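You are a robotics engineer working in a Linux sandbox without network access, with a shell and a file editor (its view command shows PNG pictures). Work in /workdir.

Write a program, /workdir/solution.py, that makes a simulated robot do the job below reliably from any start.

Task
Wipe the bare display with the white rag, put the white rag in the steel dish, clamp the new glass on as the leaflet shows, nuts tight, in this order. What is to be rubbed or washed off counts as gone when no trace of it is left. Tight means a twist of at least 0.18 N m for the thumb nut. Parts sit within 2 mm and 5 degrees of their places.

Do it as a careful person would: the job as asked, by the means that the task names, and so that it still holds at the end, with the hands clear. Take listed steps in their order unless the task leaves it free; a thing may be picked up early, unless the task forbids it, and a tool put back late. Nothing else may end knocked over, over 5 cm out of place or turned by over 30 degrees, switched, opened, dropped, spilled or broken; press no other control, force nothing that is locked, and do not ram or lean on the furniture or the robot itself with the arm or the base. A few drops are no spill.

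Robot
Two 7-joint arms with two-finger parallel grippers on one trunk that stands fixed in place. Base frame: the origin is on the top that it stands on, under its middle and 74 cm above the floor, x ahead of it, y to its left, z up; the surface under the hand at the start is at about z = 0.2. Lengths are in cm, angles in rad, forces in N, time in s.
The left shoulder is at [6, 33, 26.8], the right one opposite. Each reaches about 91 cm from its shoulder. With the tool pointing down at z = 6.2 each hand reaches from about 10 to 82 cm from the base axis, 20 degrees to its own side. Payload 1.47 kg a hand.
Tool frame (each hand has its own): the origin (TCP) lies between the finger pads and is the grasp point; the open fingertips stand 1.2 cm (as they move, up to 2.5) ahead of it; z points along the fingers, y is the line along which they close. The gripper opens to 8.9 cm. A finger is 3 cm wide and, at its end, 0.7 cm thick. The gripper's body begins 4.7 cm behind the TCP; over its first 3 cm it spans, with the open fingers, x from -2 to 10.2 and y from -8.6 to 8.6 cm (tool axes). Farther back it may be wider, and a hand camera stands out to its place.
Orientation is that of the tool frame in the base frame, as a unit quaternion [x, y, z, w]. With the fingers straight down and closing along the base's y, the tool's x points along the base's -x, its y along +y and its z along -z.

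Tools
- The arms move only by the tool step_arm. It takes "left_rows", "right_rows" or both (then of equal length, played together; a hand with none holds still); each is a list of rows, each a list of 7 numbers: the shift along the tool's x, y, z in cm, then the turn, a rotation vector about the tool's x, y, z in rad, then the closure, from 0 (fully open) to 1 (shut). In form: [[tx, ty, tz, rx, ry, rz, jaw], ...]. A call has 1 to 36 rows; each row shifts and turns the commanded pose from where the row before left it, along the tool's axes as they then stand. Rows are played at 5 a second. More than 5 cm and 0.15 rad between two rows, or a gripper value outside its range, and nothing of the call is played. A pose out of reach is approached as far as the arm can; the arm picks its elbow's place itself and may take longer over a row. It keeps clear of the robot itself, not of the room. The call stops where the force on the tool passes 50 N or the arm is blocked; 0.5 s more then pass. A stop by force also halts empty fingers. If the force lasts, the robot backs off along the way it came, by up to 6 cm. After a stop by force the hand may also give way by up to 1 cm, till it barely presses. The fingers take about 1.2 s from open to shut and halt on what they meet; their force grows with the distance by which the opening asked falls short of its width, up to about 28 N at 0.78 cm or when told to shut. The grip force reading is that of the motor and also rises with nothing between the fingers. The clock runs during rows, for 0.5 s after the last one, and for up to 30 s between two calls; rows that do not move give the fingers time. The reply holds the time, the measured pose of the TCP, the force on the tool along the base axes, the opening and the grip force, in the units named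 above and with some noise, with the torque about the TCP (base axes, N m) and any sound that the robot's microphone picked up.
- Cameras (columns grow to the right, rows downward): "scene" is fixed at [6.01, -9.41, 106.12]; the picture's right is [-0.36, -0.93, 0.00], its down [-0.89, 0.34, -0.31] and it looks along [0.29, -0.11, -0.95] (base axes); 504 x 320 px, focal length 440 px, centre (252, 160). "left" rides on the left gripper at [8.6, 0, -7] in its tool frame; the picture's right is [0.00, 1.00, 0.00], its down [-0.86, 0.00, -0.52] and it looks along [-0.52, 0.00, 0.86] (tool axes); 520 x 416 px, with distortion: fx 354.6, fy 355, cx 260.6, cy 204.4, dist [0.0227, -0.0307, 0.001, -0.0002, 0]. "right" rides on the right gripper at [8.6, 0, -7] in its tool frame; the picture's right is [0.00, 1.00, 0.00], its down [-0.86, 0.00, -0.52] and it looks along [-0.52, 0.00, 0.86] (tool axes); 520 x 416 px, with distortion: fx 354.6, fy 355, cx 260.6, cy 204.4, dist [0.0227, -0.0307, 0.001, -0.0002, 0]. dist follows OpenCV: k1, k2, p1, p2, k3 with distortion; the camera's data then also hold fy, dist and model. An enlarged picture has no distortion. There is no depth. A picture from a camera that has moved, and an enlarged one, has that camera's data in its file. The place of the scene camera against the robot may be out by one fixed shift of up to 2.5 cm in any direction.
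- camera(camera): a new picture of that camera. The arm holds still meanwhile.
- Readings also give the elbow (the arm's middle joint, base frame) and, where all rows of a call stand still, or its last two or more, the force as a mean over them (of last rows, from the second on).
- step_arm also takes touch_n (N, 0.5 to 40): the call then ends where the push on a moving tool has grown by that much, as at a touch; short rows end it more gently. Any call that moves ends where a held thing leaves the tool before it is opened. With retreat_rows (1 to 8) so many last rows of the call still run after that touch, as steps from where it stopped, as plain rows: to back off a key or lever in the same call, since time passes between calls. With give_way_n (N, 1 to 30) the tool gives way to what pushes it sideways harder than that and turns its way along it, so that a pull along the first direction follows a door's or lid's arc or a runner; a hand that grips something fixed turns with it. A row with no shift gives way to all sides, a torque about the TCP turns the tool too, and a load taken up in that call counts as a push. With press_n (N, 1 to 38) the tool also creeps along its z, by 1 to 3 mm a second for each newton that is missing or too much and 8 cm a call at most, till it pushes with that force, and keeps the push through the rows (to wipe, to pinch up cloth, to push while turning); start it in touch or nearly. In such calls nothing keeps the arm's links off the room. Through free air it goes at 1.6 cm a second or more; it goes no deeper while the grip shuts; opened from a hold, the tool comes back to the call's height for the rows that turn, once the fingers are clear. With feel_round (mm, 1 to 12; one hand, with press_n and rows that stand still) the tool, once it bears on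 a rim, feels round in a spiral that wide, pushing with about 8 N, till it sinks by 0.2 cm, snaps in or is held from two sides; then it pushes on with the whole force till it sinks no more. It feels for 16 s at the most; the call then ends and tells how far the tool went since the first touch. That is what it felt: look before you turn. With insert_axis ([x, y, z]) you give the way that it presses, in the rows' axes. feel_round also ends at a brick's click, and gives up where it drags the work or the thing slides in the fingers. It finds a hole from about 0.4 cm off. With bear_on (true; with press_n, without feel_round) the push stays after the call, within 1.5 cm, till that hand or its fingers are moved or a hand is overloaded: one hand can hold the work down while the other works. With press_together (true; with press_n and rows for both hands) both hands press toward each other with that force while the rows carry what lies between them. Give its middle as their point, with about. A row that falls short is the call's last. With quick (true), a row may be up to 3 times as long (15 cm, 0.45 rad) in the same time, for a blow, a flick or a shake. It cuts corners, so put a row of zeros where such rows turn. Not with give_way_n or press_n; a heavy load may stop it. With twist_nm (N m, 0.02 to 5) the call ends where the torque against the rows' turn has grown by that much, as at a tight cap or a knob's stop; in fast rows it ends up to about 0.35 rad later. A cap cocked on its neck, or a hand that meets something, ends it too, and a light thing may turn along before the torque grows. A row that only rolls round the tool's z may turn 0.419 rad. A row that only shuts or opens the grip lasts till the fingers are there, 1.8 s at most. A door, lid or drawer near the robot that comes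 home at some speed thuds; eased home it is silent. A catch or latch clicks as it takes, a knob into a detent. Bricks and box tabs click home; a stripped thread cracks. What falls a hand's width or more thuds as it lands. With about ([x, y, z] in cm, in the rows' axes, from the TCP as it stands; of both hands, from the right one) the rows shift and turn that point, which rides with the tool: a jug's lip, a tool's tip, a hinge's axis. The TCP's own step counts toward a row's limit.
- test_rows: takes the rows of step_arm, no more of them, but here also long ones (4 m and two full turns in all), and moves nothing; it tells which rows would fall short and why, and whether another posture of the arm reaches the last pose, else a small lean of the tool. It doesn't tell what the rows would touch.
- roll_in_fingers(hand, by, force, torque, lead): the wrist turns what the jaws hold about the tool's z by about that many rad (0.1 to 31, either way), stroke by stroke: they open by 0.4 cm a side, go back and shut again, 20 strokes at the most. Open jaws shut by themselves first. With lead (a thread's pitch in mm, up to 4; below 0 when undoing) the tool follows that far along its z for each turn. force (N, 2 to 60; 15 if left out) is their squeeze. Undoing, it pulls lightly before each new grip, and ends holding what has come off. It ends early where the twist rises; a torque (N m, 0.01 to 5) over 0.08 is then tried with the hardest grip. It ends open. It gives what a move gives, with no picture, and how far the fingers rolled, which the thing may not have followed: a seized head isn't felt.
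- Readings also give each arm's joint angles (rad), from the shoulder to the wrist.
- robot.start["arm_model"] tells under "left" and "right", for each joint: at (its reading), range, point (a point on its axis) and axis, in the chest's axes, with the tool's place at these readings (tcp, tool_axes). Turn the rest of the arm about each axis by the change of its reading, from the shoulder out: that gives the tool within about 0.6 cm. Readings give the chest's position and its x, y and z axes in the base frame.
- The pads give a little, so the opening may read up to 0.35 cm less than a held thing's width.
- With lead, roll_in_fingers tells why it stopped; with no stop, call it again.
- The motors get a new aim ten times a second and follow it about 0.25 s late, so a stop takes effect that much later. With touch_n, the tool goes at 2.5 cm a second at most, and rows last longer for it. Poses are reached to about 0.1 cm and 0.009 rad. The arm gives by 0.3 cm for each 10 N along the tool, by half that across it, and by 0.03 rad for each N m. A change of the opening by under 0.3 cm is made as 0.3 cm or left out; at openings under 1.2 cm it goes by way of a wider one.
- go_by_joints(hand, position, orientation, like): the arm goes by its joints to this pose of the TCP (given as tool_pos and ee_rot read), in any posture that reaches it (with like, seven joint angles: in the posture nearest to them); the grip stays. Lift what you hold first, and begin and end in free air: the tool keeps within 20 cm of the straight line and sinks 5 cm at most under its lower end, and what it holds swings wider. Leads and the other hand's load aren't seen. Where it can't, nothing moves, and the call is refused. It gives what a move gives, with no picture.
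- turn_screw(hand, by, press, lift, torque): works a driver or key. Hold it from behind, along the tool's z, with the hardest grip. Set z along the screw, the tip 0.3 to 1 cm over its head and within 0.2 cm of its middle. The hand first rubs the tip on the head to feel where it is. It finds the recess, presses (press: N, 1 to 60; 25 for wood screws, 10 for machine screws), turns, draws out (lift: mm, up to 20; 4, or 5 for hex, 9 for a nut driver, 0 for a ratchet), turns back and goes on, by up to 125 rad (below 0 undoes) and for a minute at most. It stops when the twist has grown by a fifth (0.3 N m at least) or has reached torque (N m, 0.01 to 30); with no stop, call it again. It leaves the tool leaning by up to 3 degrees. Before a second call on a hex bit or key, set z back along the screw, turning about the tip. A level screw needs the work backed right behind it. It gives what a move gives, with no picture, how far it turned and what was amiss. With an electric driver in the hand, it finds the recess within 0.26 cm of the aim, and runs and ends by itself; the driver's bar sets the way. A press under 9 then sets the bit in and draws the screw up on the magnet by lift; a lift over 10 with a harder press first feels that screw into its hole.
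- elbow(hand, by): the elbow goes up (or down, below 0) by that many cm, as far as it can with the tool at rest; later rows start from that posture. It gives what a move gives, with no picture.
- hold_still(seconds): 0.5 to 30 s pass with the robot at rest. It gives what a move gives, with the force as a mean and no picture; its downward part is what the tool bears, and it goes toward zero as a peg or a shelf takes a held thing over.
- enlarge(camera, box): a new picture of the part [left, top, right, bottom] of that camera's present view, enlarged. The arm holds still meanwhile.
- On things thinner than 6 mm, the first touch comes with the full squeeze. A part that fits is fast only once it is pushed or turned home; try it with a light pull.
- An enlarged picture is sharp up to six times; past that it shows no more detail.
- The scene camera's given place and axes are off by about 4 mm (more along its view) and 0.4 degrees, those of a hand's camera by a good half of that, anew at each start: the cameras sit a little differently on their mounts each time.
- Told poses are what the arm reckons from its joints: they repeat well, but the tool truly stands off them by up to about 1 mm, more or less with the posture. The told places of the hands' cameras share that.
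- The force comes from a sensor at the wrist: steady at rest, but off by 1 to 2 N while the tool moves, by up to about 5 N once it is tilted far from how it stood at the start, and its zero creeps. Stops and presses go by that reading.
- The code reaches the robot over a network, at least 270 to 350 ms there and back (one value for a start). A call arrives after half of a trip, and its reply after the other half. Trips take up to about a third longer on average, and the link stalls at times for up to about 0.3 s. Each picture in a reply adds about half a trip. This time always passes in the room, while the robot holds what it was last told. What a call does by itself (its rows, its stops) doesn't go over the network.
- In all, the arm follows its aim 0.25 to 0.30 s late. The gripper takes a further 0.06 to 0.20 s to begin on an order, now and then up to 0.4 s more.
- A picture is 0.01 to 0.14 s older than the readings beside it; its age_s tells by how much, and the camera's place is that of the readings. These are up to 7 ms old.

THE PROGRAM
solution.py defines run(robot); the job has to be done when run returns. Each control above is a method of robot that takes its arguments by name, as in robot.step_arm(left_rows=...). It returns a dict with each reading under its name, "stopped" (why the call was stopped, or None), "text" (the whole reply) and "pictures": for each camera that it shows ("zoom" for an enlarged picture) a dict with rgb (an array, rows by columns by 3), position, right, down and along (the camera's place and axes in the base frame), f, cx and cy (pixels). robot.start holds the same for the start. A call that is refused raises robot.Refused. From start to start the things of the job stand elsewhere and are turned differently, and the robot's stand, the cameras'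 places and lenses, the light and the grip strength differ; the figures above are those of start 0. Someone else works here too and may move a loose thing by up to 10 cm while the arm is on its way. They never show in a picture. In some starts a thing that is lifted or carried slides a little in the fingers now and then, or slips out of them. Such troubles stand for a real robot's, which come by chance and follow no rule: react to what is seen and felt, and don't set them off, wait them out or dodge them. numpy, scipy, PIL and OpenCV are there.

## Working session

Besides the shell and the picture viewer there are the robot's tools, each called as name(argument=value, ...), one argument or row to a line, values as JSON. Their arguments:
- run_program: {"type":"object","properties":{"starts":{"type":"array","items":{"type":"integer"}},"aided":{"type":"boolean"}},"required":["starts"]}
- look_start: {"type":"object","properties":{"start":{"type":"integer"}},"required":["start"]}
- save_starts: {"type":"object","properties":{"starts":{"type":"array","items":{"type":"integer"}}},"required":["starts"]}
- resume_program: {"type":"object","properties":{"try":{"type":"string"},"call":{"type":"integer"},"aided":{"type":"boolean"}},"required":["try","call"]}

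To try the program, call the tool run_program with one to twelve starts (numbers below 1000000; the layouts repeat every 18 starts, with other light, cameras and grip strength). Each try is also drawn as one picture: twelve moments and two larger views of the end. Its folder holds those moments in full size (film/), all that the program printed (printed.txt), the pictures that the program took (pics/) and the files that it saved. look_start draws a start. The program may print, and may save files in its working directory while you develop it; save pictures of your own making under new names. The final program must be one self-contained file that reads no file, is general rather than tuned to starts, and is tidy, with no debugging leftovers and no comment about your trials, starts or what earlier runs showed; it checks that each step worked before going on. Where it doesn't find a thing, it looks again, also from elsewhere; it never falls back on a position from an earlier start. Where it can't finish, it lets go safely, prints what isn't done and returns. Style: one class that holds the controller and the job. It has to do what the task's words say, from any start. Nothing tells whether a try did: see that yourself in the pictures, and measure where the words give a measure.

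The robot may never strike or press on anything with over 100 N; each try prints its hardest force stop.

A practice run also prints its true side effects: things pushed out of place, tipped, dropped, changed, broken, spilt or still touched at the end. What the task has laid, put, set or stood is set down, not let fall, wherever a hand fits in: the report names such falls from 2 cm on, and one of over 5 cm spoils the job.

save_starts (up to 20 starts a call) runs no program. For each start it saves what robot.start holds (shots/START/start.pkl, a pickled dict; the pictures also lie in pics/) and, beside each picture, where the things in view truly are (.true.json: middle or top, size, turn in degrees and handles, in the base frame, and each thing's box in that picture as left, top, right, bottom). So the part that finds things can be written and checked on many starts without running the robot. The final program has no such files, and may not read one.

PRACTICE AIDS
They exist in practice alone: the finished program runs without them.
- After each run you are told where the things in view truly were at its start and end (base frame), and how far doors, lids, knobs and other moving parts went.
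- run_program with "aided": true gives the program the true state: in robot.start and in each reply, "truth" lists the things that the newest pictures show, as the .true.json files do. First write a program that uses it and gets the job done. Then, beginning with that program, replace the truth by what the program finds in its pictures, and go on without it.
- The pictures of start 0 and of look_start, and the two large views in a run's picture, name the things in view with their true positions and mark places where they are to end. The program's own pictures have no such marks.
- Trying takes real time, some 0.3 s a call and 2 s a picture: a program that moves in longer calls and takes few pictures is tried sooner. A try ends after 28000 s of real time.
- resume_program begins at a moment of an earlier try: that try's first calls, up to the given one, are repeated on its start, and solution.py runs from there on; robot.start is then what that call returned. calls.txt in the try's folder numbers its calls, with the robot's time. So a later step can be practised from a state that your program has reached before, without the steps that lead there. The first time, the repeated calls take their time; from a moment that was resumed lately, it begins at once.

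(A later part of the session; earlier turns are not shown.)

```bash
cd /workdir && cut -c1-420 runs/019_start0/log.txt
```

```text
[   6.3|    5] survey True [34.  0. 32.]
[   9.2|    9] survey True [34. 23. 32.]
[  23.4|   24] survey True [ 35. -46.  32.]
[  25.8|   27] survey True [ 35. -22.  32.]
[  35.8|   38] guide True [ 29.3 -68.9   9.8]
[  42.0|   45]   settle 3 [ 0.011 -0.008 -0.064] [ 0.001  0.002 -0.005]
[  43.4|   47] down None [-0.1   0.2  -0.1  -0.03 -0.01 -0.01]
[  47.5|   51]   settle 3 [-0.033  0.016 -0.124] [0.    0.    0.003]
[  49.5|   53] grip 6.8 19.6 [-0.1   0.1  -0.2  -0.02 -0.01  0.  ]
[  51.2|   57] {'name': 'end guide', 'centre': [29.3, -68.9, 8.4], 'size': [3.2, 6.8, 1.2], 'yaw': 98.0, 'tilt': 1, 'foot_top_z': [7.7, 9.0]} 6.8
[  62.0|   76]   settle 3 [ 0.035 -0.03  -0.034] [-0.003  0.     0.   ]
[  62.0|   78] {'name': 'end guide', 'centre': [28.0, -31.4, 3.5], 'size': [3.2, 6.8, 1.2], 'yaw': -90.0, 'tilt': 1, 'foot_top_z': [2.9, 4.1]} 6.8
[  62.0|   78] fix [ 0.    -0.115]
[  67.0|   86]   settle 3 [-0.01   0.01   0.016] [-0.004  0.001  0.   ]
[  69.5|   90] insert stopped in row 8 (right hand): the force on the tool changed by as much as was asked; the commanded pose now lies on the row's line, as far along as the tool got z 1.275658195682372 seat 1.2 [-0.3   0.3  -0.2  -0.04 -0.01 -0.01]
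[  69.5|   92] {'name': 'end guide', 'centre': [28.0, -31.6, 2.0], 'size': [3.2, 6.8, 1.2], 'yaw': -90.0, 'tilt': 1, 'foot_top_z': [1.4, 2.7]}
[  73.1|   98] PLACED {'name': 'end guide', 'centre': [28.0, -31.6, 2.0], 'size': [3.2, 6.8, 1.2], 'yaw': -90.0, 'tilt': 0, 'foot_top_z': [1.4, 2.6]}
[  86.6|  111] display True [25.2 -6.4  9.8]
[  93.6|  120]   settle 3 [ 0.081  0.016 -0.108] [-0.  0.  0.]
[  95.1|  121] down None [ 0.1   0.5   0.4  -0.05  0.04  0.01]
[  97.2|  124]   settle 2 [-0.009  0.011 -0.028] [-0.  0.  0.]
[  99.2|  126] grip 5.72 16.4 [ 2.3   0.2   2.9  -0.06  0.08 -0.02]
[ 100.8|  131] {'name': 'bare display', 'centre': [25.2, -6.4, 7.8], 'size': [12.4, 5.7, 0.3], 'yaw': -3.0, 'tilt': 0, 'foot_top_z': [7.7, 8.0]} 5.72
[ 109.8|  147]   settle 3 [-0.    -0.01   0.062] [ 0.001 -0.004 -0.003]
[ 109.8|  148] {'name': 'bare display', 'centre': [27.9, -25.1, 3.0], 'size': [12.4, 5.7, 0.3], 'yaw': -90.0, 'tilt': 0, 'foot_top_z': [2.8, 3.2]} 5.68
[ 109.8|  148] fix [0.1 0.1]
[ 114.6|  155]   settle 3 [0.02  0.04  0.072] [-0.001  0.004  0.006]
[ 116.6|  159] insert stopped in row 6 (left hand): the force on the tool changed by as much as was asked; the commanded pose now lies on the row's line, as far along as the tool got z 1.8918637880917868 seat 1.5 [ 0.4  -0.9   0.8  -0.01  0.06  0.02]
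   STOPPED step_arm stopped in row 3 (left hand): it sank and bears again, or is held from two sides; the commanded pose is now the measured one
[ 134.0|  188] time: 134.0
left_tool_pos: [28.04, -24.97, 3.64]
left_ee_rot: [-0.703, 0.711, -0.001, -0.006]
left_wrist_force: [0.3, -0.5, 1.3]
left_mean force: [0.68, -0.44, 7.53]
left_wrist_torque: [-0.06, 0.06, 0.03]
left_width: 5.68
left_grasp_force: 16.0
left_joint angles: [1.148, 0.731, 0.07, 1.564, -0.049, 0.841, -0.349]
left_elbow: [15.3, 11.4, 45.11]
right_tool_pos: [13.99, -56.94, 11.04]
right_ee_rot: [1.0, 0.001, 0.0, -0.002]
right_wrist_force: [0.0, 0.0, -0.3]
right_mean force: [0.0, -0.03, -0.29]
right_wrist_torque: [0.01, 0.01, 0.0]
right_width: 7.76
right_grasp_force: 0.1
right_joint angles: [ [ 28.026 -24.99    1.622]
[ 134.0|  191] {'name': 'bare display', 'centre': [28.0, -25.0, 2.0], 'size': [12.4, 5.7, 0.3], 'yaw': -91.0, 'tilt': 0, 'foot_top_z': [1.8, 2.1]}
[ 137.5|  197] PLACED {'name': 'bare display', 'centre': [28.0, -25.0, 2.0], 'size': [12.4, 5.7, 0.3], 'yaw': -91.0, 'tilt': 0, 'foot_top_z': [1.8, 2.1]}
[ 141.7|  201] glass True [25.8  4.6  9.8]
[ 147.9|  209]   settle 3 [ 0.05  -0.002 -0.038] [ 0.006 -0.004  0.   ]
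[ 149.3|  211] down None [-0.1  -0.2   0.5   0.03  0.    0.  ]
[ 153.6|  215]   settle 3 [-0.108  0.036 -0.068] [ 0.004  0.002 -0.004]
[ 155.5|  218] grip 5.68 16.3 [ 0.   -0.3   0.1   0.05  0.    0.  ]
[ 157.2|  222] {'name': 'cover glass', 'centre': [25.8, 4.6, 7.9], 'size': [12.4, 5.7, 0.2], 'yaw': -3.0, 'tilt': 0, 'foot_top_z': [7.8, 8.0]} 5.68
[ 166.5|  236]   settle 3 [0.02  0.05  0.062] [ 0.006 -0.003 -0.003]
[ 166.5|  239] {'name': 'cover glass', 'centre': [27.9, -25.1, 3.1], 'size': [12.4, 5.7, 0.2], 'yaw': 90.0, 'tilt': 0, 'foot_top_z': [3.0, 3.2]} 5.68
[ 166.5|  239] fix [0.1 0.1]
[ 171.2|  247]   settle 3 [-0.03  -0.02   0.012] [-0.001  0.001  0.003]
[ 172.9|  249] insert stopped in row 4 (left hand): the force on the tool changed by as much as was asked; the commanded pose now lies on the row's line, as far along as the tool got z 2.4818598420005604 seat 1.8 [-0.1  -0.9   0.   -0.05  0.02  0.04]
[ 190.8|  288] time: 190.8
left_tool_pos: [27.94, -24.8, 4.02]
left_ee_rot: [0.708, 0.706, 0.009, 0.014]
left_wrist_force: [-0.4, -5.6, 8.0]
left_mean force: [-1.12, -1.98, 7.3]
left_wrist_torque: [0.01, 0.09, 0.08]
left_width: 5.68
left_grasp_force: 16.0
left_joint angles: [1.253, 0.71, -0.045, 1.59, 0.002, 0.824, 2.786]
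left_elbow: [13.4, 11.11, 45.57]
right_tool_pos: [13.98, -56.95, 11.04]
right_ee_rot: [1.0, 0.001, 0.0, -0.002]
right_wrist_force: [0.0, 0.1, -0.1]
right_mean force: [-0.08, 0.07, -0.19]
right_wrist_torque: [0.0, 0.0, -0.01]
right_width: 7.76
right_grasp_force: 0.0
right_joint angles: [0.35 [ 28.007 -24.815   1.963]
[ 190.8|  290] {'name': 'cover glass', 'centre': [27.9, -25.0, 2.2], 'size': [12.4, 5.7, 0.2], 'yaw': 90.0, 'tilt': 0, 'foot_top_z': [2.1, 2.3]}
[ 194.7|  296] PLACED {'name': 'cover glass', 'centre': [27.9, -25.0, 2.2], 'size': [12.4, 5.7, 0.2], 'yaw': 90.0, 'tilt': 0, 'foot_top_z': [2.1, 2.3]}
[ 205.1|  308] pad True [ 39.5 -45.8   9.8]
[ 211.6|  318]   settle 3 [-0.017 -0.042 -0.085] [-0.009 -0.003  0.002]
[ 213.0|  320] down None [ 0.2   0.4  -0.2  -0.06  0.03  0.01]
[ 217.2|  325]   settle 3 [ 0.054 -0.033 -0.025] [ 0.004  0.001 -0.   ]
[ 219.4|  328] grip 5.36 13.6 [ 0.2   0.2   0.   -0.03  0.02 -0.01]
[ 221.1|  333] {'name': 'silicone pad', 'centre': [39.5, -45.8, 7.8], 'size': [12.2, 5.5, 0.7], 'yaw': 40.0, 'tilt': 0, 'foot_top_z': [7.5, 8.2]} 5.36
[ 231.0|  350]   settle 3 [-0.03   0.03  -0.055] [0.004 0.004 0.003]
[ 231.0|  352] {'name': 'silicone pad', 'centre': [28.0, -24.9, 3.2], 'size': [12.2, 5.5, 0.7], 'yaw': 90.0, 'tilt': 0, 'foot_top_z': [2.8, 3.6]} 5.36
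[ 231.0|  352] fix [ 0.  -0.1]
[ 235.8|  359]   settle 3 [ 0.05   0.01  -0.005] [ 0.003  0.006 -0.006]
[ 237.3|  362] insert stopped in row 4 (right hand): the force on the tool changed by as much as was asked; the commanded pose now lies on the row's line, as far along as the tool got z 2.52508246284488 seat 2.0 [-0.2   0.3  -0.6  -0.04 -0.03  0.  ]
[ 254.9|  409] time: 254.9
left_tool_pos: [27.98, 48.01, 22.02]
left_ee_rot: [1.0, 0.001, 0.0, -0.002]
left_wrist_force: [-0.4, -0.4, 0.4]
left_mean force: [-0.24, -0.62, 0.3]
left_wrist_torque: [0.07, -0.04, 0.02]
left_width: 6.72
left_grasp_force: 0.0
left_joint angles: [0.108, -0.887, -0.574, 2.656, -0.454, 1.311, -0.154]
left_elbow: [-13.5, 37.98, 48.79]
right_tool_pos: [27.99, -25.16, 4.43]
right_ee_rot: [0.706, 0.708, 0.001, 0.0]
right_wrist_force: [-0.5, 2.9, 6.5]
right_mean force: [-0.15, 0.38, 6.69]
right_wrist_torque: [-0.02, -0.04, 0.0]
right_width: 5.36
right_grasp_force: 13.6
right_joint angles: [ 27.993 -25.157   2.135]
[ 254.9|  412] {'name': 'silicone pad', 'centre': [28.0, -25.1, 2.6], 'size': [12.2, 5.5, 0.7], 'yaw': 90.0, 'tilt': 0, 'foot_top_z': [2.2, 3.0]}
[ 258.7|  420] PLACED {'name': 'silicone pad', 'centre': [28.0, -25.2, 2.6], 'size': [12.2, 5.5, 0.7], 'yaw': 90.0, 'tilt': 0, 'foot_top_z': [2.3, 3.0]}
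[ 262.8|  424] plate True [ 19.2 -51.3   9.8]
[ 269.1|  433]   settle 3 [ 0.012 -0.008  0.022] [-0.    -0.    -0.001]
[ 270.8|  436] down None [ 0.3   0.4  -0.5  -0.05  0.05  0.01]
[ 275.1|  440]   settle 3 [-0.053 -0.125  0.042] [-0.003 -0.008  0.006]
[ 277.3|  443] grip 5.01 16.7 [ 0.2   0.6  -0.3  -0.04  0.01 -0.03]
[ 278.9|  447] {'name': 'pressure plate', 'centre': [19.2, -51.3, 7.8], 'size': [22.0, 5.0, 0.8], 'yaw': 13.0, 'tilt': 1, 'foot_top_z': [7.2, 8.4]} 5.01
[ 287.2|  460]   settle 3 [-0.01  -0.    -0.068] [-0.006 -0.003  0.   ]
[ 287.2|  462] {'name': 'pressure plate', 'centre': [28.0, -25.0, 6.3], 'size': [22.0, 5.0, 0.8], 'yaw': 90.0, 'tilt': 1, 'foot_top_z': [5.8, 6.8]} 5.01
[ 287.2|  462] fix [0. 0.]
[ 292.1|  468]   settle 3 [-0.01  -0.05   0.013] [-0.004 -0.001  0.   ]
[ 296.1|  475] insert stopped in row 15 (right hand): the force on the tool changed by as much as was asked; the commanded pose now lies on the row's line, as far along as the tool got z 2.9723371095434623 seat 2.7 [ 0.    0.2  -1.3  -0.05  0.07  0.  ]
   STOPPED step_arm stopped in row 3 (right hand): it sank and bears again, or is held from two sides; the commanded pose is now the measured one
[ 301.8|  488] time: 301.8
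left_tool_pos: [28.0, 47.99, 22.03]
left_ee_rot: [1.0, 0.001, 0.0, -0.002]
left_wrist_force: [-0.1, -0.4, 0.4]
left_mean force: [-0.35, -0.35, 0.43]
left_wrist_torque: [0.05, 0.0, 0.01]
left_width: 6.72
left_grasp_force: 0.0
left_joint angles: [0.108, -0.887, -0.574, 2.656, -0.452, 1.311, -0.154]
left_elbow: [-13.5, 37.99, 48.81]
right_tool_pos: [28.01, -24.88, 5.34]
right_ee_rot: [0.708, 0.706, -0.001, 0.005]
right_wrist_force: [0.0, -0.3, -1.8]
right_mean force: [-0.3, 0.66, 4.91]
right_wrist_torque: [-0.12, 0.0, 0.0]
right_width: 5.01
right_grasp_force: 16.6
right_joint angles:  [ 28.024 -24.9     2.932]
[ 301.8|  490] {'name': 'pressure plate', 'centre': [28.0, -25.0, 3.4], 'size': [22.0, 5.0, 0.8], 'yaw': 90.0, 'tilt': 0, 'foot_top_z': [2.9, 3.8]}
[ 304.9|  496] PLACED {'name': 'pressure plate', 'centre': [28.0, -25.0, 3.3], 'size': [22.0, 5.0, 0.8], 'yaw': 90.0, 'tilt': 0, 'foot_top_z': [2.9, 3.7]}
[ 310.9|  501] washer True [ 34.6 -54.9   9.8]
[ 317.1|  510]   settle 3 [-0.016  0.012 -0.005] [-0.002 -0.001  0.001]
[ 318.6|  511] down None [ 0.4   0.3  -0.3  -0.05  0.06  0.  ]
[ 322.8|  517]   settle 3 [-0.08  -0.04  -0.065] [-0.002 -0.001  0.002]
[ 324.9|  519] grip 1.92 16.2 [ 0.2   0.3  -0.1  -0.03  0.02 -0.01]
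[ 326.6|  523] {'name': 'nylon washer', 'centre': [34.6, -54.9, 7.6], 'size': [2.0, 2.0, 0.5], 'yaw': 113.0, 'tilt': 0, 'foot_top_z': [7.3, 7.8]} 1.92
[ 336.1|  536]   settle 3 [-0.04   0.03  -0.015] [-0.     0.003  0.   ]
[ 336.1|  539] {'name': 'nylon washer', 'centre': [27.9, -34.7, 6.3], 'size': [2.0, 2.0, 0.5], 'yaw': 150.0, 'tilt': 0, 'foot_top_z': [6.0, 6.5]} 1.92
[ 336.1|  539] fix [0.1 0.1]
[ 340.9|  545]   settle 3 [ 0.01  -0.03   0.025] [-0.     0.003  0.   ]
[ 342.5|  548] insert stopped in row 3 (right hand): the force on the tool changed by as much as was asked; the commanded pose now lies on the row's line, as far along as the tool got z 5.6649417996145734 seat 3.5 [-0.4   0.2  -0.4  -0.06  0.04  0.  ]
   STOPPED step_arm stopped in row 3 (right hand): it sank and bears again, or is held from two sides; the commanded pose is now the measured one
[ 360.2|  594] time: 360.2
left_tool_pos: [28.01, 47.98, 22.03]
left_ee_rot: [1.0, 0.0, 0.0, -0.002]
left_wrist_force: [-0.5, -0.2, 0.6]
left_mean force: [-0.33, -0.23, 0.56]
left_wrist_torque: [0.04, -0.06, 0.03]
left_width: 6.72
left_grasp_force: 0.0
left_joint angles: [0.108, -0.885, -0.572, 2.656, -0.452, 1.309, -0.155]
left_elbow: [-13.5, 37.99, 48.81]
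right_tool_pos: [28.0, -34.68, 6.05]
right_ee_rot: [0.698, 0.716, 0.013, -0.013]
right_wrist_force: [-0.3, 0.6, 4.4]
right_mean force: [-0.33, -0.54, 6.74]
right_wrist_torque: [0.04, 0.06, 0.02]
right_width: 1.85
right_grasp_force: 15.4
right_joint angles [ 27.999 -34.585   3.477]
[ 360.2|  597] {'name': 'nylon washer', 'centre': [28.0, -34.6, 3.8], 'size': [2.0, 2.0, 0.5], 'yaw': 158.0, 'tilt': 2, 'foot_top_z': [3.5, 4.1]}
[ 364.2|  607] PLACED {'name': 'nylon washer', 'centre': [28.0, -34.6, 4.0], 'size': [2.0, 2.0, 0.5], 'yaw': 158.0, 'tilt': 0, 'foot_top_z': [3.7, 4.2]}
[ 368.3|  611] washer True [ 39.6 -36.8   9.8]
[ 374.5|  620]   settle 3 [-0.026  0.044 -0.075] [-0.001  0.006  0.004]
[ 376.0|  622] down None [-0.1   0.1  -0.2   0.   -0.03 -0.02]
[ 380.2|  626]   settle 3 [-0.015  0.079  0.045] [ 0.002 -0.001  0.002]
[ 382.3|  630] grip 1.92 16.1 [ 0.2   0.1  -0.3  -0.01  0.04 -0.01]
[ 384.1|  635] {'name': 'nylon washer', 'centre': [39.6, -36.8, 7.4], 'size': [2.0, 2.0, 0.5], 'yaw': -11.0, 'tilt': 0, 'foot_top_z': [7.2, 7.7]} 1.92
[ 392.1|  646]   settle 3 [-0.07  -0.1    0.015] [-0.    -0.     0.001]
[ 392.1|  648] {'name': 'nylon washer', 'centre': [28.1, -15.3, 6.2], 'size': [2.0, 2.0, 0.5], 'yaw': -29.0, 'tilt': 0, 'foot_top_z': [6.0, 6.5]} 1.92
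[ 392.1|  648] fix [-0.1 -0.1]
[ 396.9|  655]   settle 3 [ 0.07  -0.02  -0.025] [-0.    -0.     0.001]
[ 398.4|  657] insert stopped in row 3 (right hand): the force on the tool changed by as much as was asked; the commanded pose now lies on the row's line, as far along as the tool got z 5.764936647937214 seat 3.5 [ 0.7   0.4  -0.1   0.02  0.03 -0.03]
   STOPPED step_arm stopped in row 3 (right hand): it sank and bears again, or is held from two sides; the commanded pose is now the measured one
[ 412.7|  704] time: 412.7
left_tool_pos: [28.0, 47.99, 22.03]
left_ee_rot: [1.0, 0.001, 0.0, -0.002]
left_wrist_force: [-0.5, -0.2, 0.6]
left_mean force: [-0.46, -0.18, 0.72]
left_wrist_torque: [0.03, -0.06, 0.03]
left_width: 6.72
left_grasp_force: 0.0
left_joint angles: [0.108, -0.885, -0.572, 2.656, -0.452, 1.309, -0.155]
left_elbow: [-13.5, 37.99, 48.81]
right_tool_pos: [27.93, -15.42, 6.05]
right_ee_rot: [0.711, 0.703, -0.002, 0.011]
right_wrist_force: [0.2, -0.5, 3.7]
right_mean force: [0.14, 0.77, 6.31]
right_wrist_torque: [-0.04, 0.03, 0.0]
right_width: 1.85
right_grasp_force: 14.9
right_joint angles [ 27.963 -15.468   3.476]
[ 412.7|  707] {'name': 'nylon washer', 'centre': [27.9, -15.4, 3.7], 'size': [2.0, 2.0, 0.5], 'yaw': -24.0, 'tilt': 3, 'foot_top_z': [3.4, 4.0]}
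[ 416.3|  721] PLACED {'name': 'nylon washer', 'centre': [27.9, -15.4, 4.0], 'size': [2.0, 2.0, 0.5], 'yaw': -23.0, 'tilt': 0, 'foot_top_z': [3.7, 4.2]}
[ 428.4|  734] nut True [47.2 -4.2  9.8]
[ 435.3|  742]   settle 3 [ 0.016 -0.025 -0.093] [ 0.002 -0.001 -0.005]
[ 436.7|  744] down None [-0.6   0.2   0.6  -0.03 -0.07  0.02]
[ 440.9|  748]   settle 3 [ 0.062  0.015 -0.023] [ 0.002 -0.001 -0.005]
[ 442.9|  750] grip 2.68 13.8 [-0.4   0.    1.    0.   -0.04  0.03]
[ 444.5|  754] {'name': 'thumb nut', 'centre': [47.2, -4.3, 7.7], 'size': [2.8, 2.8, 1.4], 'yaw': 61.0, 'tilt': 0, 'foot_top_z': [7.0, 8.4]} 2.68
[ 456.8|  773]   settle 3 [-0.01   0.02   0.017] [-0.     0.003 -0.003]
[ 456.8|  775] {'name': 'thumb nut', 'centre': [27.9, -34.6, 6.7], 'size': [2.8, 2.8, 1.4], 'yaw': -151.0, 'tilt': 0, 'foot_top_z': [6.0, 7.4]} 2.68
[ 456.8|  775] fix [0.1 0. ]
[ 461.5|  782]   settle 3 [-0.     0.    -0.013] [-0.     0.003 -0.003]
[ 463.6|  785] insert stopped in row 7 (left hand): the force on the tool changed by as much as was asked; the commanded pose now lies on the row's line, as far along as the tool got z 4.766917110536166 seat 4.0 [-1.2  -0.3   1.4   0.   -0.12  0.04]
< truncated lines 220-245 >
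left_tool_pos: [28.09, -34.5, 7.12]
left_ee_rot: [0.452, 0.892, -0.006, 0.006]
left_wrist_force: [-0.4, -0.2, 1.1]
left_mean force: [-0.39, -0.61, 0.7]
left_wrist_torque: [0.04, -0.04, 0.01]
left_width: 3.87
left_grasp_force: 0.0
left_joint angles: [1.018, 1.136, 0.559, 0.836, -0.529, 1.262, -2.641]
left_elbow: [18.6, 7.3, 35.1]
right_tool_pos: [13.99, -56.99, 10.98]
right_ee_rot: [1.0, 0.0, 0.0, -0.001]
right_wrist_force: [-0.1, 0.0, -0.2]
right_mean force: [-0.1, 0.09, -0.21]
right_wrist_torque: [0.01, -0.01, -0.01]
right_width: 3.0
right_grasp_force: 0.1
right_joint angles: [0.351, 0.262, -1.768, 2.466, -2.766, -0.766, 1.442]
right_elbow: [14.01, -35.59, 55.4]
chest position: [0.0, 0.0, 26.8]
chest axes: [[1.0, 0.0, 0.0], [0.0, 1.0, 0.0], [0.0, 0.0, 1.0]]
fingers rolled: 18.5
strokes: 7 [ 28.09 -34.5    7.12] [-0.4  -0.2   1.1   0.04 -0.04  0.01]
[ 548.6|  923] {'name': 'thumb nut', 'centre': [28.0, -34.6, 5.1], 'size': [2.8, 2.8, 1.4], 'yaw': -122.0, 'tilt': 0, 'foot_top_z': [4.4, 5.8]}
[ 610.4| 1023] time: 610.4
left_tool_pos: [28.12, -34.58, 6.71]
left_ee_rot: [0.457, 0.889, -0.005, 0.0]
left_wrist_force: [-0.3, 0.1, 0.7]
left_mean force: [-1.13, 0.25, 0.83]
left_wrist_torque: [-0.01, -0.01, 0.01]
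left_width: 3.87
left_grasp_force: 0.1
left_joint angles: [1.028, 1.168, 0.565, 0.784, -0.531, 1.29, -2.662]
left_elbow: [18.4, 7.02, 34.21]
right_tool_pos: [13.99, -57.0, 10.98]
right_ee_rot: [1.0, 0.0, 0.0, -0.001]
right_wrist_force: [-0.2, 0.0, -0.3]
right_mean force: [-0.22, 0.1, -0.25]
right_wrist_torque: [0.02, -0.03, 0.0]
right_width: 3.0
right_grasp_force: 0.0
right_joint angles: [0.349, 0.264, -1.766, 2.466, -2.765, -0.766, 1.438]
right_elbow: [14.01, -35.59, 55.4]
chest position: [0.0, 0.0, 26.8]
chest axes: [[1.0, 0.0, 0.0], [0.0, 1.0, 0.0], [0.0, 0.0, 1.0]]
fingers rolled: 15.708
strokes: 6 [ 28.12 -34.58   6.71] [-0.3   0.1   0.7  -0.01 -0.01  0.01]
[ 610.4| 1025] {'name': 'thumb nut', 'centre': [28.0, -34.6, 4.9], 'size': [2.8, 2.8, 1.4], 'yaw': 57.0, 'tilt': 0, 'foot_top_z': [4.2, 5.6]}
[ 613.4| 1029] PLACED {'name': 'thumb nut', 'centre': [28.0, -34.6, 4.9], 'size': [2.8, 2.8, 1.4], 'yaw': 57.0, 'tilt': 0, 'foot_top_z': [4.2, 5.6]}
[ 626.6| 1043] nut True [42.7  9.1  9.8]
[ 633.6| 1051]   settle 3 [-0.014 -0.    -0.013] [-0.003 -0.001 -0.   ]
[ 635.2| 1053] down None [-0.2   0.   -0.5  -0.01 -0.02  0.  ]
[ 639.4| 1058]   settle 3 [-0.028  0.085  0.048] [ 0.007  0.001 -0.   ]
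[ 641.5| 1061] grip 2.68 15.6 [ 0.    0.2  -0.3  -0.04  0.01 -0.01]
[ 643.2| 1066] {'name': 'thumb nut', 'centre': [42.7, 9.1, 7.7], 'size': [2.8, 2.8, 1.4], 'yaw': -67.0, 'tilt': 0, 'foot_top_z': [7.0, 8.4]} 2.6
[ 652.9| 1083]   settle 3 [0.05  0.02  0.017] [ 0.001 -0.004 -0.007]
[ 652.9| 1084] {'name': 'thumb nut', 'centre': [28.0, -15.6, 6.6], 'size': [2.8, 2.8, 1.4], 'yaw': -112.0, 'tilt': 0, 'foot_top_z': [5.9, 7.3]} 2.6
[ 652.9| 1084] fix [0.  0.2]
[ 657.7| 1092]   settle 3 [-0.01   0.    -0.013] [ 0.001 -0.004 -0.007]
[ 659.1| 1094] insert stopped in row 3 (right hand): the force on the tool changed by as much as was asked; the commanded pose now lies on the row's line, as far along as the tool got z 5.7769392622843325 seat 4.0 [ 0.1  -0.4  -0.7  -0.01  0.01 -0.02]
[ 659.1| 1096] {'name': 'thumb nut', 'centre': [28.0, -15.4, 6.4], 'size': [2.8, 2.8, 1.4], 'yaw': -112.0, 'tilt': 0, 'foot_top_z': [5.7, 7.1]}
   STOPPED roll_in_fingers the grip shut on nothing
[ 680.2| 1121] time: 680.2
left_tool_pos: [28.09, 47.99, 22.0]
left_ee_rot: [1.0, -0.003, 0.001, 0.001]
left_wrist_force: [-0.8, -0.1, 0.3]
left_mean force: [-0.67, -0.03, 0.63]
left_wrist_torque: [0.03, -0.07, 0.02]
left_width: 3.87
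left_grasp_force: 0.0
left_joint angles: [0.112, -0.883, -0.579, 2.655, -0.45, 1.307, -0.162]
left_elbow: [-13.4, 38.11, 48.81]
right_tool_pos: [28.04, -15.07, 8.37]
right_ee_rot: [0.091, 0.996, 0.004, -0.002]
right_wrist_force: [-0.1, 0.1, -0.5]
right_mean force: [-0.06, 0.07, -0.51]
right_wrist_torque: [0.0, -0.01, -0.01]
right_width: 0.0
right_grasp_force: 23.0
right_joint angles: [1.707, 0.258, -1.176, 2.377, -2.756, -0.7, 0.426]
right_elbow: [9.5, -23.0, 54.59]
chest position: [0.0, 0.0, 26.8]
chest axes: [[1.0, 0.0, 0.0], [0.0, 1.0, 0.0], [0.0, 0.0, 1.0]]
fingers rolled: 1.745
strokes: 2
stopped: the grip shut on nothing [ 28.04 -15.07   8.37] [-0.1   0.1  -0.5   0.   -0.01 -0.01]
[ 680.2| 1123] {'name': 'thumb nut', 'centre': [25.4, -11.9, 0.9], 'size': [2.8, 2.8, 1.4], 'yaw': -71.0, 'tilt': 180, 'foot_top_z': [0.2, 1.6]}
   STOPPED roll_in_fingers the jaws are shut, and hold nothing
[ 683.1| 1126] time: 683.1
left_tool_pos: [28.09, 47.99, 22.0]
left_ee_rot: [1.0, -0.003, 0.001, 0.001]
left_wrist_force: [-0.6, 0.0, 0.6]
left_mean force: [-0.66, -0.04, 0.6]
left_wrist_torque: [0.01, -0.05, 0.02]
left_width: 3.87
left_grasp_force: 0.0
left_joint angles: [0.112, -0.883, -0.579, 2.655, -0.45, 1.307, -0.162]
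left_elbow: [-13.4, 38.11, 48.81]
right_tool_pos: [28.04, -15.07, 8.37]
right_ee_rot: [0.091, 0.996, 0.004, -0.002]
right_wrist_force: [-0.1, 0.0, -0.5]
right_mean force: [-0.05, 0.06, -0.5]
right_wrist_torque: [0.01, -0.02, -0.01]
right_width: 0.0
right_grasp_force: 22.7
right_joint angles: [1.707, 0.258, -1.176, 2.377, -2.756, -0.7, 0.426]
right_elbow: [9.5, -23.0, 54.59]
chest position: [0.0, 0.0, 26.8]
chest axes: [[1.0, 0.0, 0.0], [0.0, 1.0, 0.0], [0.0, 0.0, 1.0]]
fingers rolled: 0.0
strokes: 0
stopped: the jaws are shut, and hold nothing [ 28.04 -15.07   8.37] [-0.1   0.   -0.5   0.01 -0.02 -0.01]
[ 683.1| 1127] {'name': 'thumb nut', 'centre': [25.4, -11.9, 0.9], 'size': [2.8, 2.8, 1.4], 'yaw': -71.0, 'tilt': 180, 'foot_top_z': [0.2, 1.6]}
   STOPPED roll_in_fingers the jaws are shut, and hold nothing
[ 685.9| 1130] time: 685.9
left_tool_pos: [28.09, 47.99, 22.0]
left_ee_rot: [1.0, -0.003, 0.001, 0.001]
left_wrist_force: [-0.6, 0.0, 0.7]
left_mean force: [-0.68, -0.01, 0.64]
left_wrist_torque: [0.0, -0.05, 0.02]
left_width: 3.87
left_grasp_force: 0.0
left_joint angles: [0.112, -0.883, -0.579, 2.655, -0.45, 1.307, -0.162]
left_elbow: [-13.4, 38.11, 48.81]
right_tool_pos: [28.04, -15.07, 8.37]
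right_ee_rot: [0.091, 0.996, 0.004, -0.002]
right_wrist_force: [0.0, 0.1, -0.5]
right_mean force: [-0.07, 0.07, -0.51]
right_wrist_torque: [0.0, 0.0, -0.01]
right_width: 0.0
right_grasp_force: 22.6
right_joint angles: [1.707, 0.258, -1.176, 2.377, -2.756, -0.7, 0.426]
right_elbow: [9.5, -23.0, 54.59]
chest position: [0.0, 0.0, 26.8]
chest axes: [[1.0, 0.0, 0.0], [0.0, 1.0, 0.0], [0.0, 0.0, 1.0]]
fingers rolled: 0.0
strokes: 0
stopped: the jaws are shut, and hold nothing [ 28.04 -15.07   8.37] [ 0.    0.1  -0.5   0.    0.   -0.01]
[ 685.9| 1131] {'name': 'thumb nut', 'centre': [25.4, -11.9, 0.9], 'size': [2.8, 2.8, 1.4], 'yaw': -71.0, 'tilt': 180, 'foot_top_z': [0.2, 1.6]}
   STOPPED roll_in_fingers the jaws are shut, and hold nothing
[ 688.8| 1134] time: 688.8
left_tool_pos: [28.09, 47.99, 22.0]
left_ee_rot: [1.0, -0.003, 0.001, 0.001]
left_wrist_force: [-0.9, -0.2, 0.8]
left_mean force: [-0.64, 0.05, 0.64]
left_wrist_torque: [0.04, -0.09, 0.02]
left_width: 3.87
left_grasp_force: 0.0
left_joint angles: [0.112, -0.883, -0.579, 2.655, -0.45, 1.307, -0.162]
left_elbow: [-13.4, 38.11, 48.81]
right_tool_pos: [28.04, -15.07, 8.37]
right_ee_rot: [0.091, 0.996, 0.004, -0.002]
right_wrist_force: [0.0, 0.1, -0.5]
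right_mean force: [-0.06, 0.05, -0.52]
right_wrist_torque: [0.0, -0.01, -0.01]
right_width: 0.0
right_grasp_force: 23.0
right_joint angles: [1.707, 0.258, -1.176, 2.377, -2.756, -0.7, 0.426]
right_elbow: [9.5, -23.0, 54.59]
chest position: [0.0, 0.0, 26.8]
chest axes: [[1.0, 0.0, 0.0], [0.0, 1.0, 0.0], [0.0, 0.0, 1.0]]
fingers rolled: 0.0
strokes: 0
stopped: the jaws are shut, and hold nothing [ 28.04 -15.07   8.37] [ 0.    0.1  -0.5   0.   -0.01 -0.01]
[ 688.8| 1136] {'name': 'thumb nut', 'centre': [25.4, -11.9, 0.9], 'size': [2.8, 2.8, 1.4], 'yaw': -71.0, 'tilt': 180, 'foot_top_z': [0.2, 1.6]}
   STOPPED roll_in_fingers the jaws are shut, and hold nothing
[ 691.7| 1138] time: 691.7
left_tool_pos: [28.09, 47.99, 22.0]
left_ee_rot: [1.0, -0.003, 0.001, 0.001]
left_wrist_force: [-0.7, 0.2, 0.6]
left_mean force: [-0.6, 0.09, 0.7]
left_wrist_torque: [-0.02, -0.06, 0.02]
left_width: 3.87
left_grasp_force: 0.0
left_joint angles: [0.112, -0.883, -0.579, 2.655, -0.45, 1.307, -0.162]
left_elbow: [-13.4, 38.11, 48.81]
right_tool_pos: [28.04, -15.07, 8.37]
right_ee_rot: [0.091, 0.996, 0.004, -0.002]
right_wrist_force: [-0.1, 0.0, -0.5]
right_mean force: [-0.06, 0.02, -0.49]
right_wrist_torque: [0.01, -0.02, -0.01]
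right_width: 0.0
right_grasp_force: 22.4
right_joint angles: [1.707, 0.258, -1.176, 2.377, -2.756, -0.7, 0.426]
right_elbow: [9.5, -23.0, 54.59]
chest position: [0.0, 0.0, 26.8]
chest axes: [[1.0, 0.0, 0.0], [0.0, 1.0, 0.0], [0.0, 0.0, 1.0]]
fingers rolled: 0.0
strokes: 0
stopped: the jaws are shut, and hold nothing [ 28.04 -15.07   8.37] [-0.1   0.   -0.5   0.01 -0.02 -0.01]
[ 691.7| 1140] {'name': 'thumb nut', 'centre': [25.4, -11.9, 0.9], 'size': [2.8, 2.8, 1.4], 'yaw': -71.0, 'tilt': 180, 'foot_top_z': [0.2, 1.6]}
   STOPPED roll_in_fingers the jaws are shut, and hold nothing
[ 694.5| 1142] time: 694.5
left_tool_pos: [28.09, 47.99, 22.0]
left_ee_rot: [1.0, -0.003, 0.001, 0.001]
left_wrist_force: [-0.7, -0.1, 0.8]
left_mean force: [-0.62, 0.1, 0.67]
left_wrist_torque: [0.03, -0.07, 0.02]
left_width: 3.87
left_grasp_force: 0.0
left_joint angles: [0.112, -0.883, -0.579, 2.655, -0.45, 1.307, -0.162]
left_elbow: [-13.4, 38.11, 48.81]
right_tool_pos: [28.04, -15.07, 8.37]
right_ee_rot: [0.091, 0.996, 0.004, -0.002]
right_wrist_force: [-0.1, 0.0, -0.5]
right_mean force: [-0.05, 0.02, -0.5]
right_wrist_torque: [0.01, -0.02, -0.01]
right_width: 0.0
right_grasp_force: 22.6
right_joint angles: [1.707, 0.258, -1.176, 2.377, -2.756, -0.7, 0.426]
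right_elbow: [9.5, -23.0, 54.59]
chest position: [0.0, 0.0, 26.8]
chest axes: [[1.0, 0.0, 0.0], [0.0, 1.0, 0.0], [0.0, 0.0, 1.0]]
fingers rolled: 0.0
strokes: 0
stopped: the jaws are shut, and hold nothing [ 28.04 -15.07   8.37] [-0.1   0.   -0.5   0.01 -0.02 -0.01]
[ 694.5| 1144] {'name': 'thumb nut', 'centre': [25.4, -11.9, 0.9], 'size': [2.8, 2.8, 1.4], 'yaw': -71.0, 'tilt': 180, 'foot_top_z': [0.2, 1.6]}
   STOPPED roll_in_fingers the jaws are shut, and hold nothing
[ 697.3| 1147] time: 697.3
left_tool_pos: [28.09, 47.99, 22.0]
left_ee_rot: [1.0, -0.003, 0.001, 0.001]
left_wrist_force: [-0.5, -0.3, 0.7]
left_mean force: [-0.63, 0.05, 0.63]
left_wrist_torque: [0.05, -0.04, 0.02]
left_width: 3.87
left_grasp_force: 0.0
left_joint angles: [0.112, -0.883, -0.579, 2.655, -0.45, 1.307, -0.162]
left_elbow: [-13.4, 38.11, 48.81]
right_tool_pos: [28.04, -15.07, 8.37]
right_ee_rot: [0.091, 0.996, 0.004, -0.002]
right_wrist_force: [0.0, 0.0, -0.5]
right_mean force: [-0.05, 0.01, -0.51]
right_wrist_torque: [0.01, -0.02, -0.01]
right_width: 0.0
right_grasp_force: 22.8
right_joint angles: [1.707, 0.258, -1.176, 2.377, -2.756, -0.7, 0.426]
right_elbow: [9.5, -23.0, 54.59]
chest position: [0.0, 0.0, 26.8]
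chest axes: [[1.0, 0.0, 0.0], [0.0, 1.0, 0.0], [0.0, 0.0, 1.0]]
fingers rolled: 0.0
strokes: 0
stopped: the jaws are shut, and hold nothing [ 28.04 -15.07   8.37] [ 0.    0.   -0.5   0.01 -0.02 -0.01]
[ 697.3| 1148] {'name': 'thumb nut', 'centre': [25.4, -11.9, 0.9], 'size': [2.8, 2.8, 1.4], 'yaw': -71.0, 'tilt': 180, 'foot_top_z': [0.2, 1.6]}
   STOPPED roll_in_fingers the jaws are shut, and hold nothing
[ 700.2| 1151] time: 700.2
left_tool_pos: [28.09, 47.99, 22.0]
left_ee_rot: [1.0, -0.003, 0.001, 0.001]
left_wrist_force: [-0.8, 0.2, 0.6]
left_mean force: [-0.65, 0.06, 0.66]
left_wrist_torque: [-0.02, -0.08, 0.01]
left_width: 3.87
left_grasp_force: 0.2
left_joint angles: [0.112, -0.883, -0.579, 2.655, -0.45, 1.307, -0.162]
left_elbow: [-13.4, 38.11, 48.81]
right_tool_pos: [28.04, -15.07, 8.37]
right_ee_rot: [0.091, 0.996, 0.004, -0.002]
right_wrist_force: [-0.1, 0.0, -0.6]
right_mean force: [-0.04, 0.01, -0.53]
right_wrist_torque: [0.02, -0.02, -0.01]
right_width: 0.0
right_grasp_force: 23.0
right_joint angles: [1.707, 0.258, -1.176, 2.377, -2.756, -0.7, 0.426]
right_elbow: [9.5, -23.0, 54.59]
chest position: [0.0, 0.0, 26.8]
chest axes: [[1.0, 0.0, 0.0], [0.0, 1.0, 0.0], [0.0, 0.0, 1.0]]
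fingers rolled: 0.0
strokes: 0
stopped: the jaws are shut, and hold nothing [ 28.04 -15.07   8.37] [-0.1   0.   -0.6   0.02 -0.02 -0.01]
[ 700.2| 1153] {'name': 'thumb nut', 'centre': [25.4, -11.9, 0.9], 'size': [2.8, 2.8, 1.4], 'yaw': -71.0, 'tilt': 180, 'foot_top_z': [0.2, 1.6]}
   STOPPED roll_in_fingers the jaws are shut, and hold nothing
[ 703.0| 1155] time: 703.0
left_tool_pos: [28.09, 47.99, 22.0]
left_ee_rot: [1.0, -0.003, 0.001, 0.001]
left_wrist_force: [-0.7, 0.0, 0.7]
left_mean force: [-0.71, 0.06, 0.69]
left_wrist_torque: [0.01, -0.07, 0.02]
left_width: 3.87
left_grasp_force: 0.0
left_joint angles: [0.112, -0.883, -0.579, 2.655, -0.45, 1.307, -0.162]
left_elbow: [-13.4, 38.11, 48.81]
right_tool_pos: [28.04, -15.07, 8.37]
right_ee_rot: [0.091, 0.996, 0.004, -0.002]
right_wrist_force: [-0.1, 0.0, -0.4]
right_mean force: [-0.03, 0.01, -0.52]
right_wrist_torque: [0.01, -0.02, -0.01]
right_width: 0.0
right_grasp_force: 22.8
right_joint angles: [1.707, 0.258, -1.176, 2.377, -2.756, -0.7, 0.426]
right_elbow: [9.5, -23.0, 54.59]
chest position: [0.0, 0.0, 26.8]
chest axes: [[1.0, 0.0, 0.0], [0.0, 1.0, 0.0], [0.0, 0.0, 1.0]]
fingers rolled: 0.0
strokes: 0
stopped: the jaws are shut, and hold nothing [ 28.04 -15.07   8.37] [-0.1   0.   -0.4   0.01 -0.02 -0.01]
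[ 703.0| 1157] {'name': 'thumb nut', 'centre': [25.4, -11.9, 0.9], 'size': [2.8, 2.8, 1.4], 'yaw': -71.0, 'tilt': 180, 'foot_top_z': [0.2, 1.6]}
   STOPPED roll_in_fingers the jaws are shut, and hold nothing
[ 706.0| 1160] time: 706.0
left_tool_pos: [28.09, 47.99, 22.0]
left_ee_rot: [1.0, -0.003, 0.001, 0.001]
left_wrist_force: [-0.6, 0.2, 0.7]
left_mean force: [-0.7, 0.01, 0.64]
left_wrist_torque: [-0.02, -0.06, 0.02]
left_width: 3.87
left_grasp_force: 0.0
left_joint angles: [0.112, -0.883, -0.579, 2.655, -0.45, 1.307, -0.162]
left_elbow: [-13.4, 38.11, 48.81]
right_tool_pos: [28.04, -15.07, 8.37]
right_ee_rot: [0.091, 0.996, 0.004, -0.002]
right_wrist_force: [0.0, 0.0, -0.5]
right_mean force: [-0.03, 0.02, -0.51]
right_wrist_torque: [0.02, -0.01, -0.01]
right_width: 0.0
right_grasp_force: 22.5
right_joint angles: [1.707, 0.258, -1.176, 2.377, -2.756, -0.7, 0.426]
right_elbow: [9.5, -23.0, 54.59]
chest position: [0.0, 0.0, 26.8]
chest axes: [[1.0, 0.0, 0.0], [0.0, 1.0, 0.0], [0.0, 0.0, 1.0]]
fingers rolled: 0.0
strokes: 0
stopped: the jaws are shut, and hold nothing [ 28.04 -15.07   8.37] [ 0.    0.   -0.5   0.02 -0.01 -0.01]
[ 706.0| 1161] {'name': 'thumb nut', 'centre': [25.4, -11.9, 0.9], 'size': [2.8, 2.8, 1.4], 'yaw': -71.0, 'tilt': 180, 'foot_top_z': [0.2, 1.6]}
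[ 709.1| 1166] PLACED {'name': 'thumb nut', 'centre': [25.4, -11.9, 0.9], 'size': [2.8, 2.8, 1.4], 'yaw': -71.0, 'tilt': 180, 'foot_top_z': [0.2, 1.6]}
```

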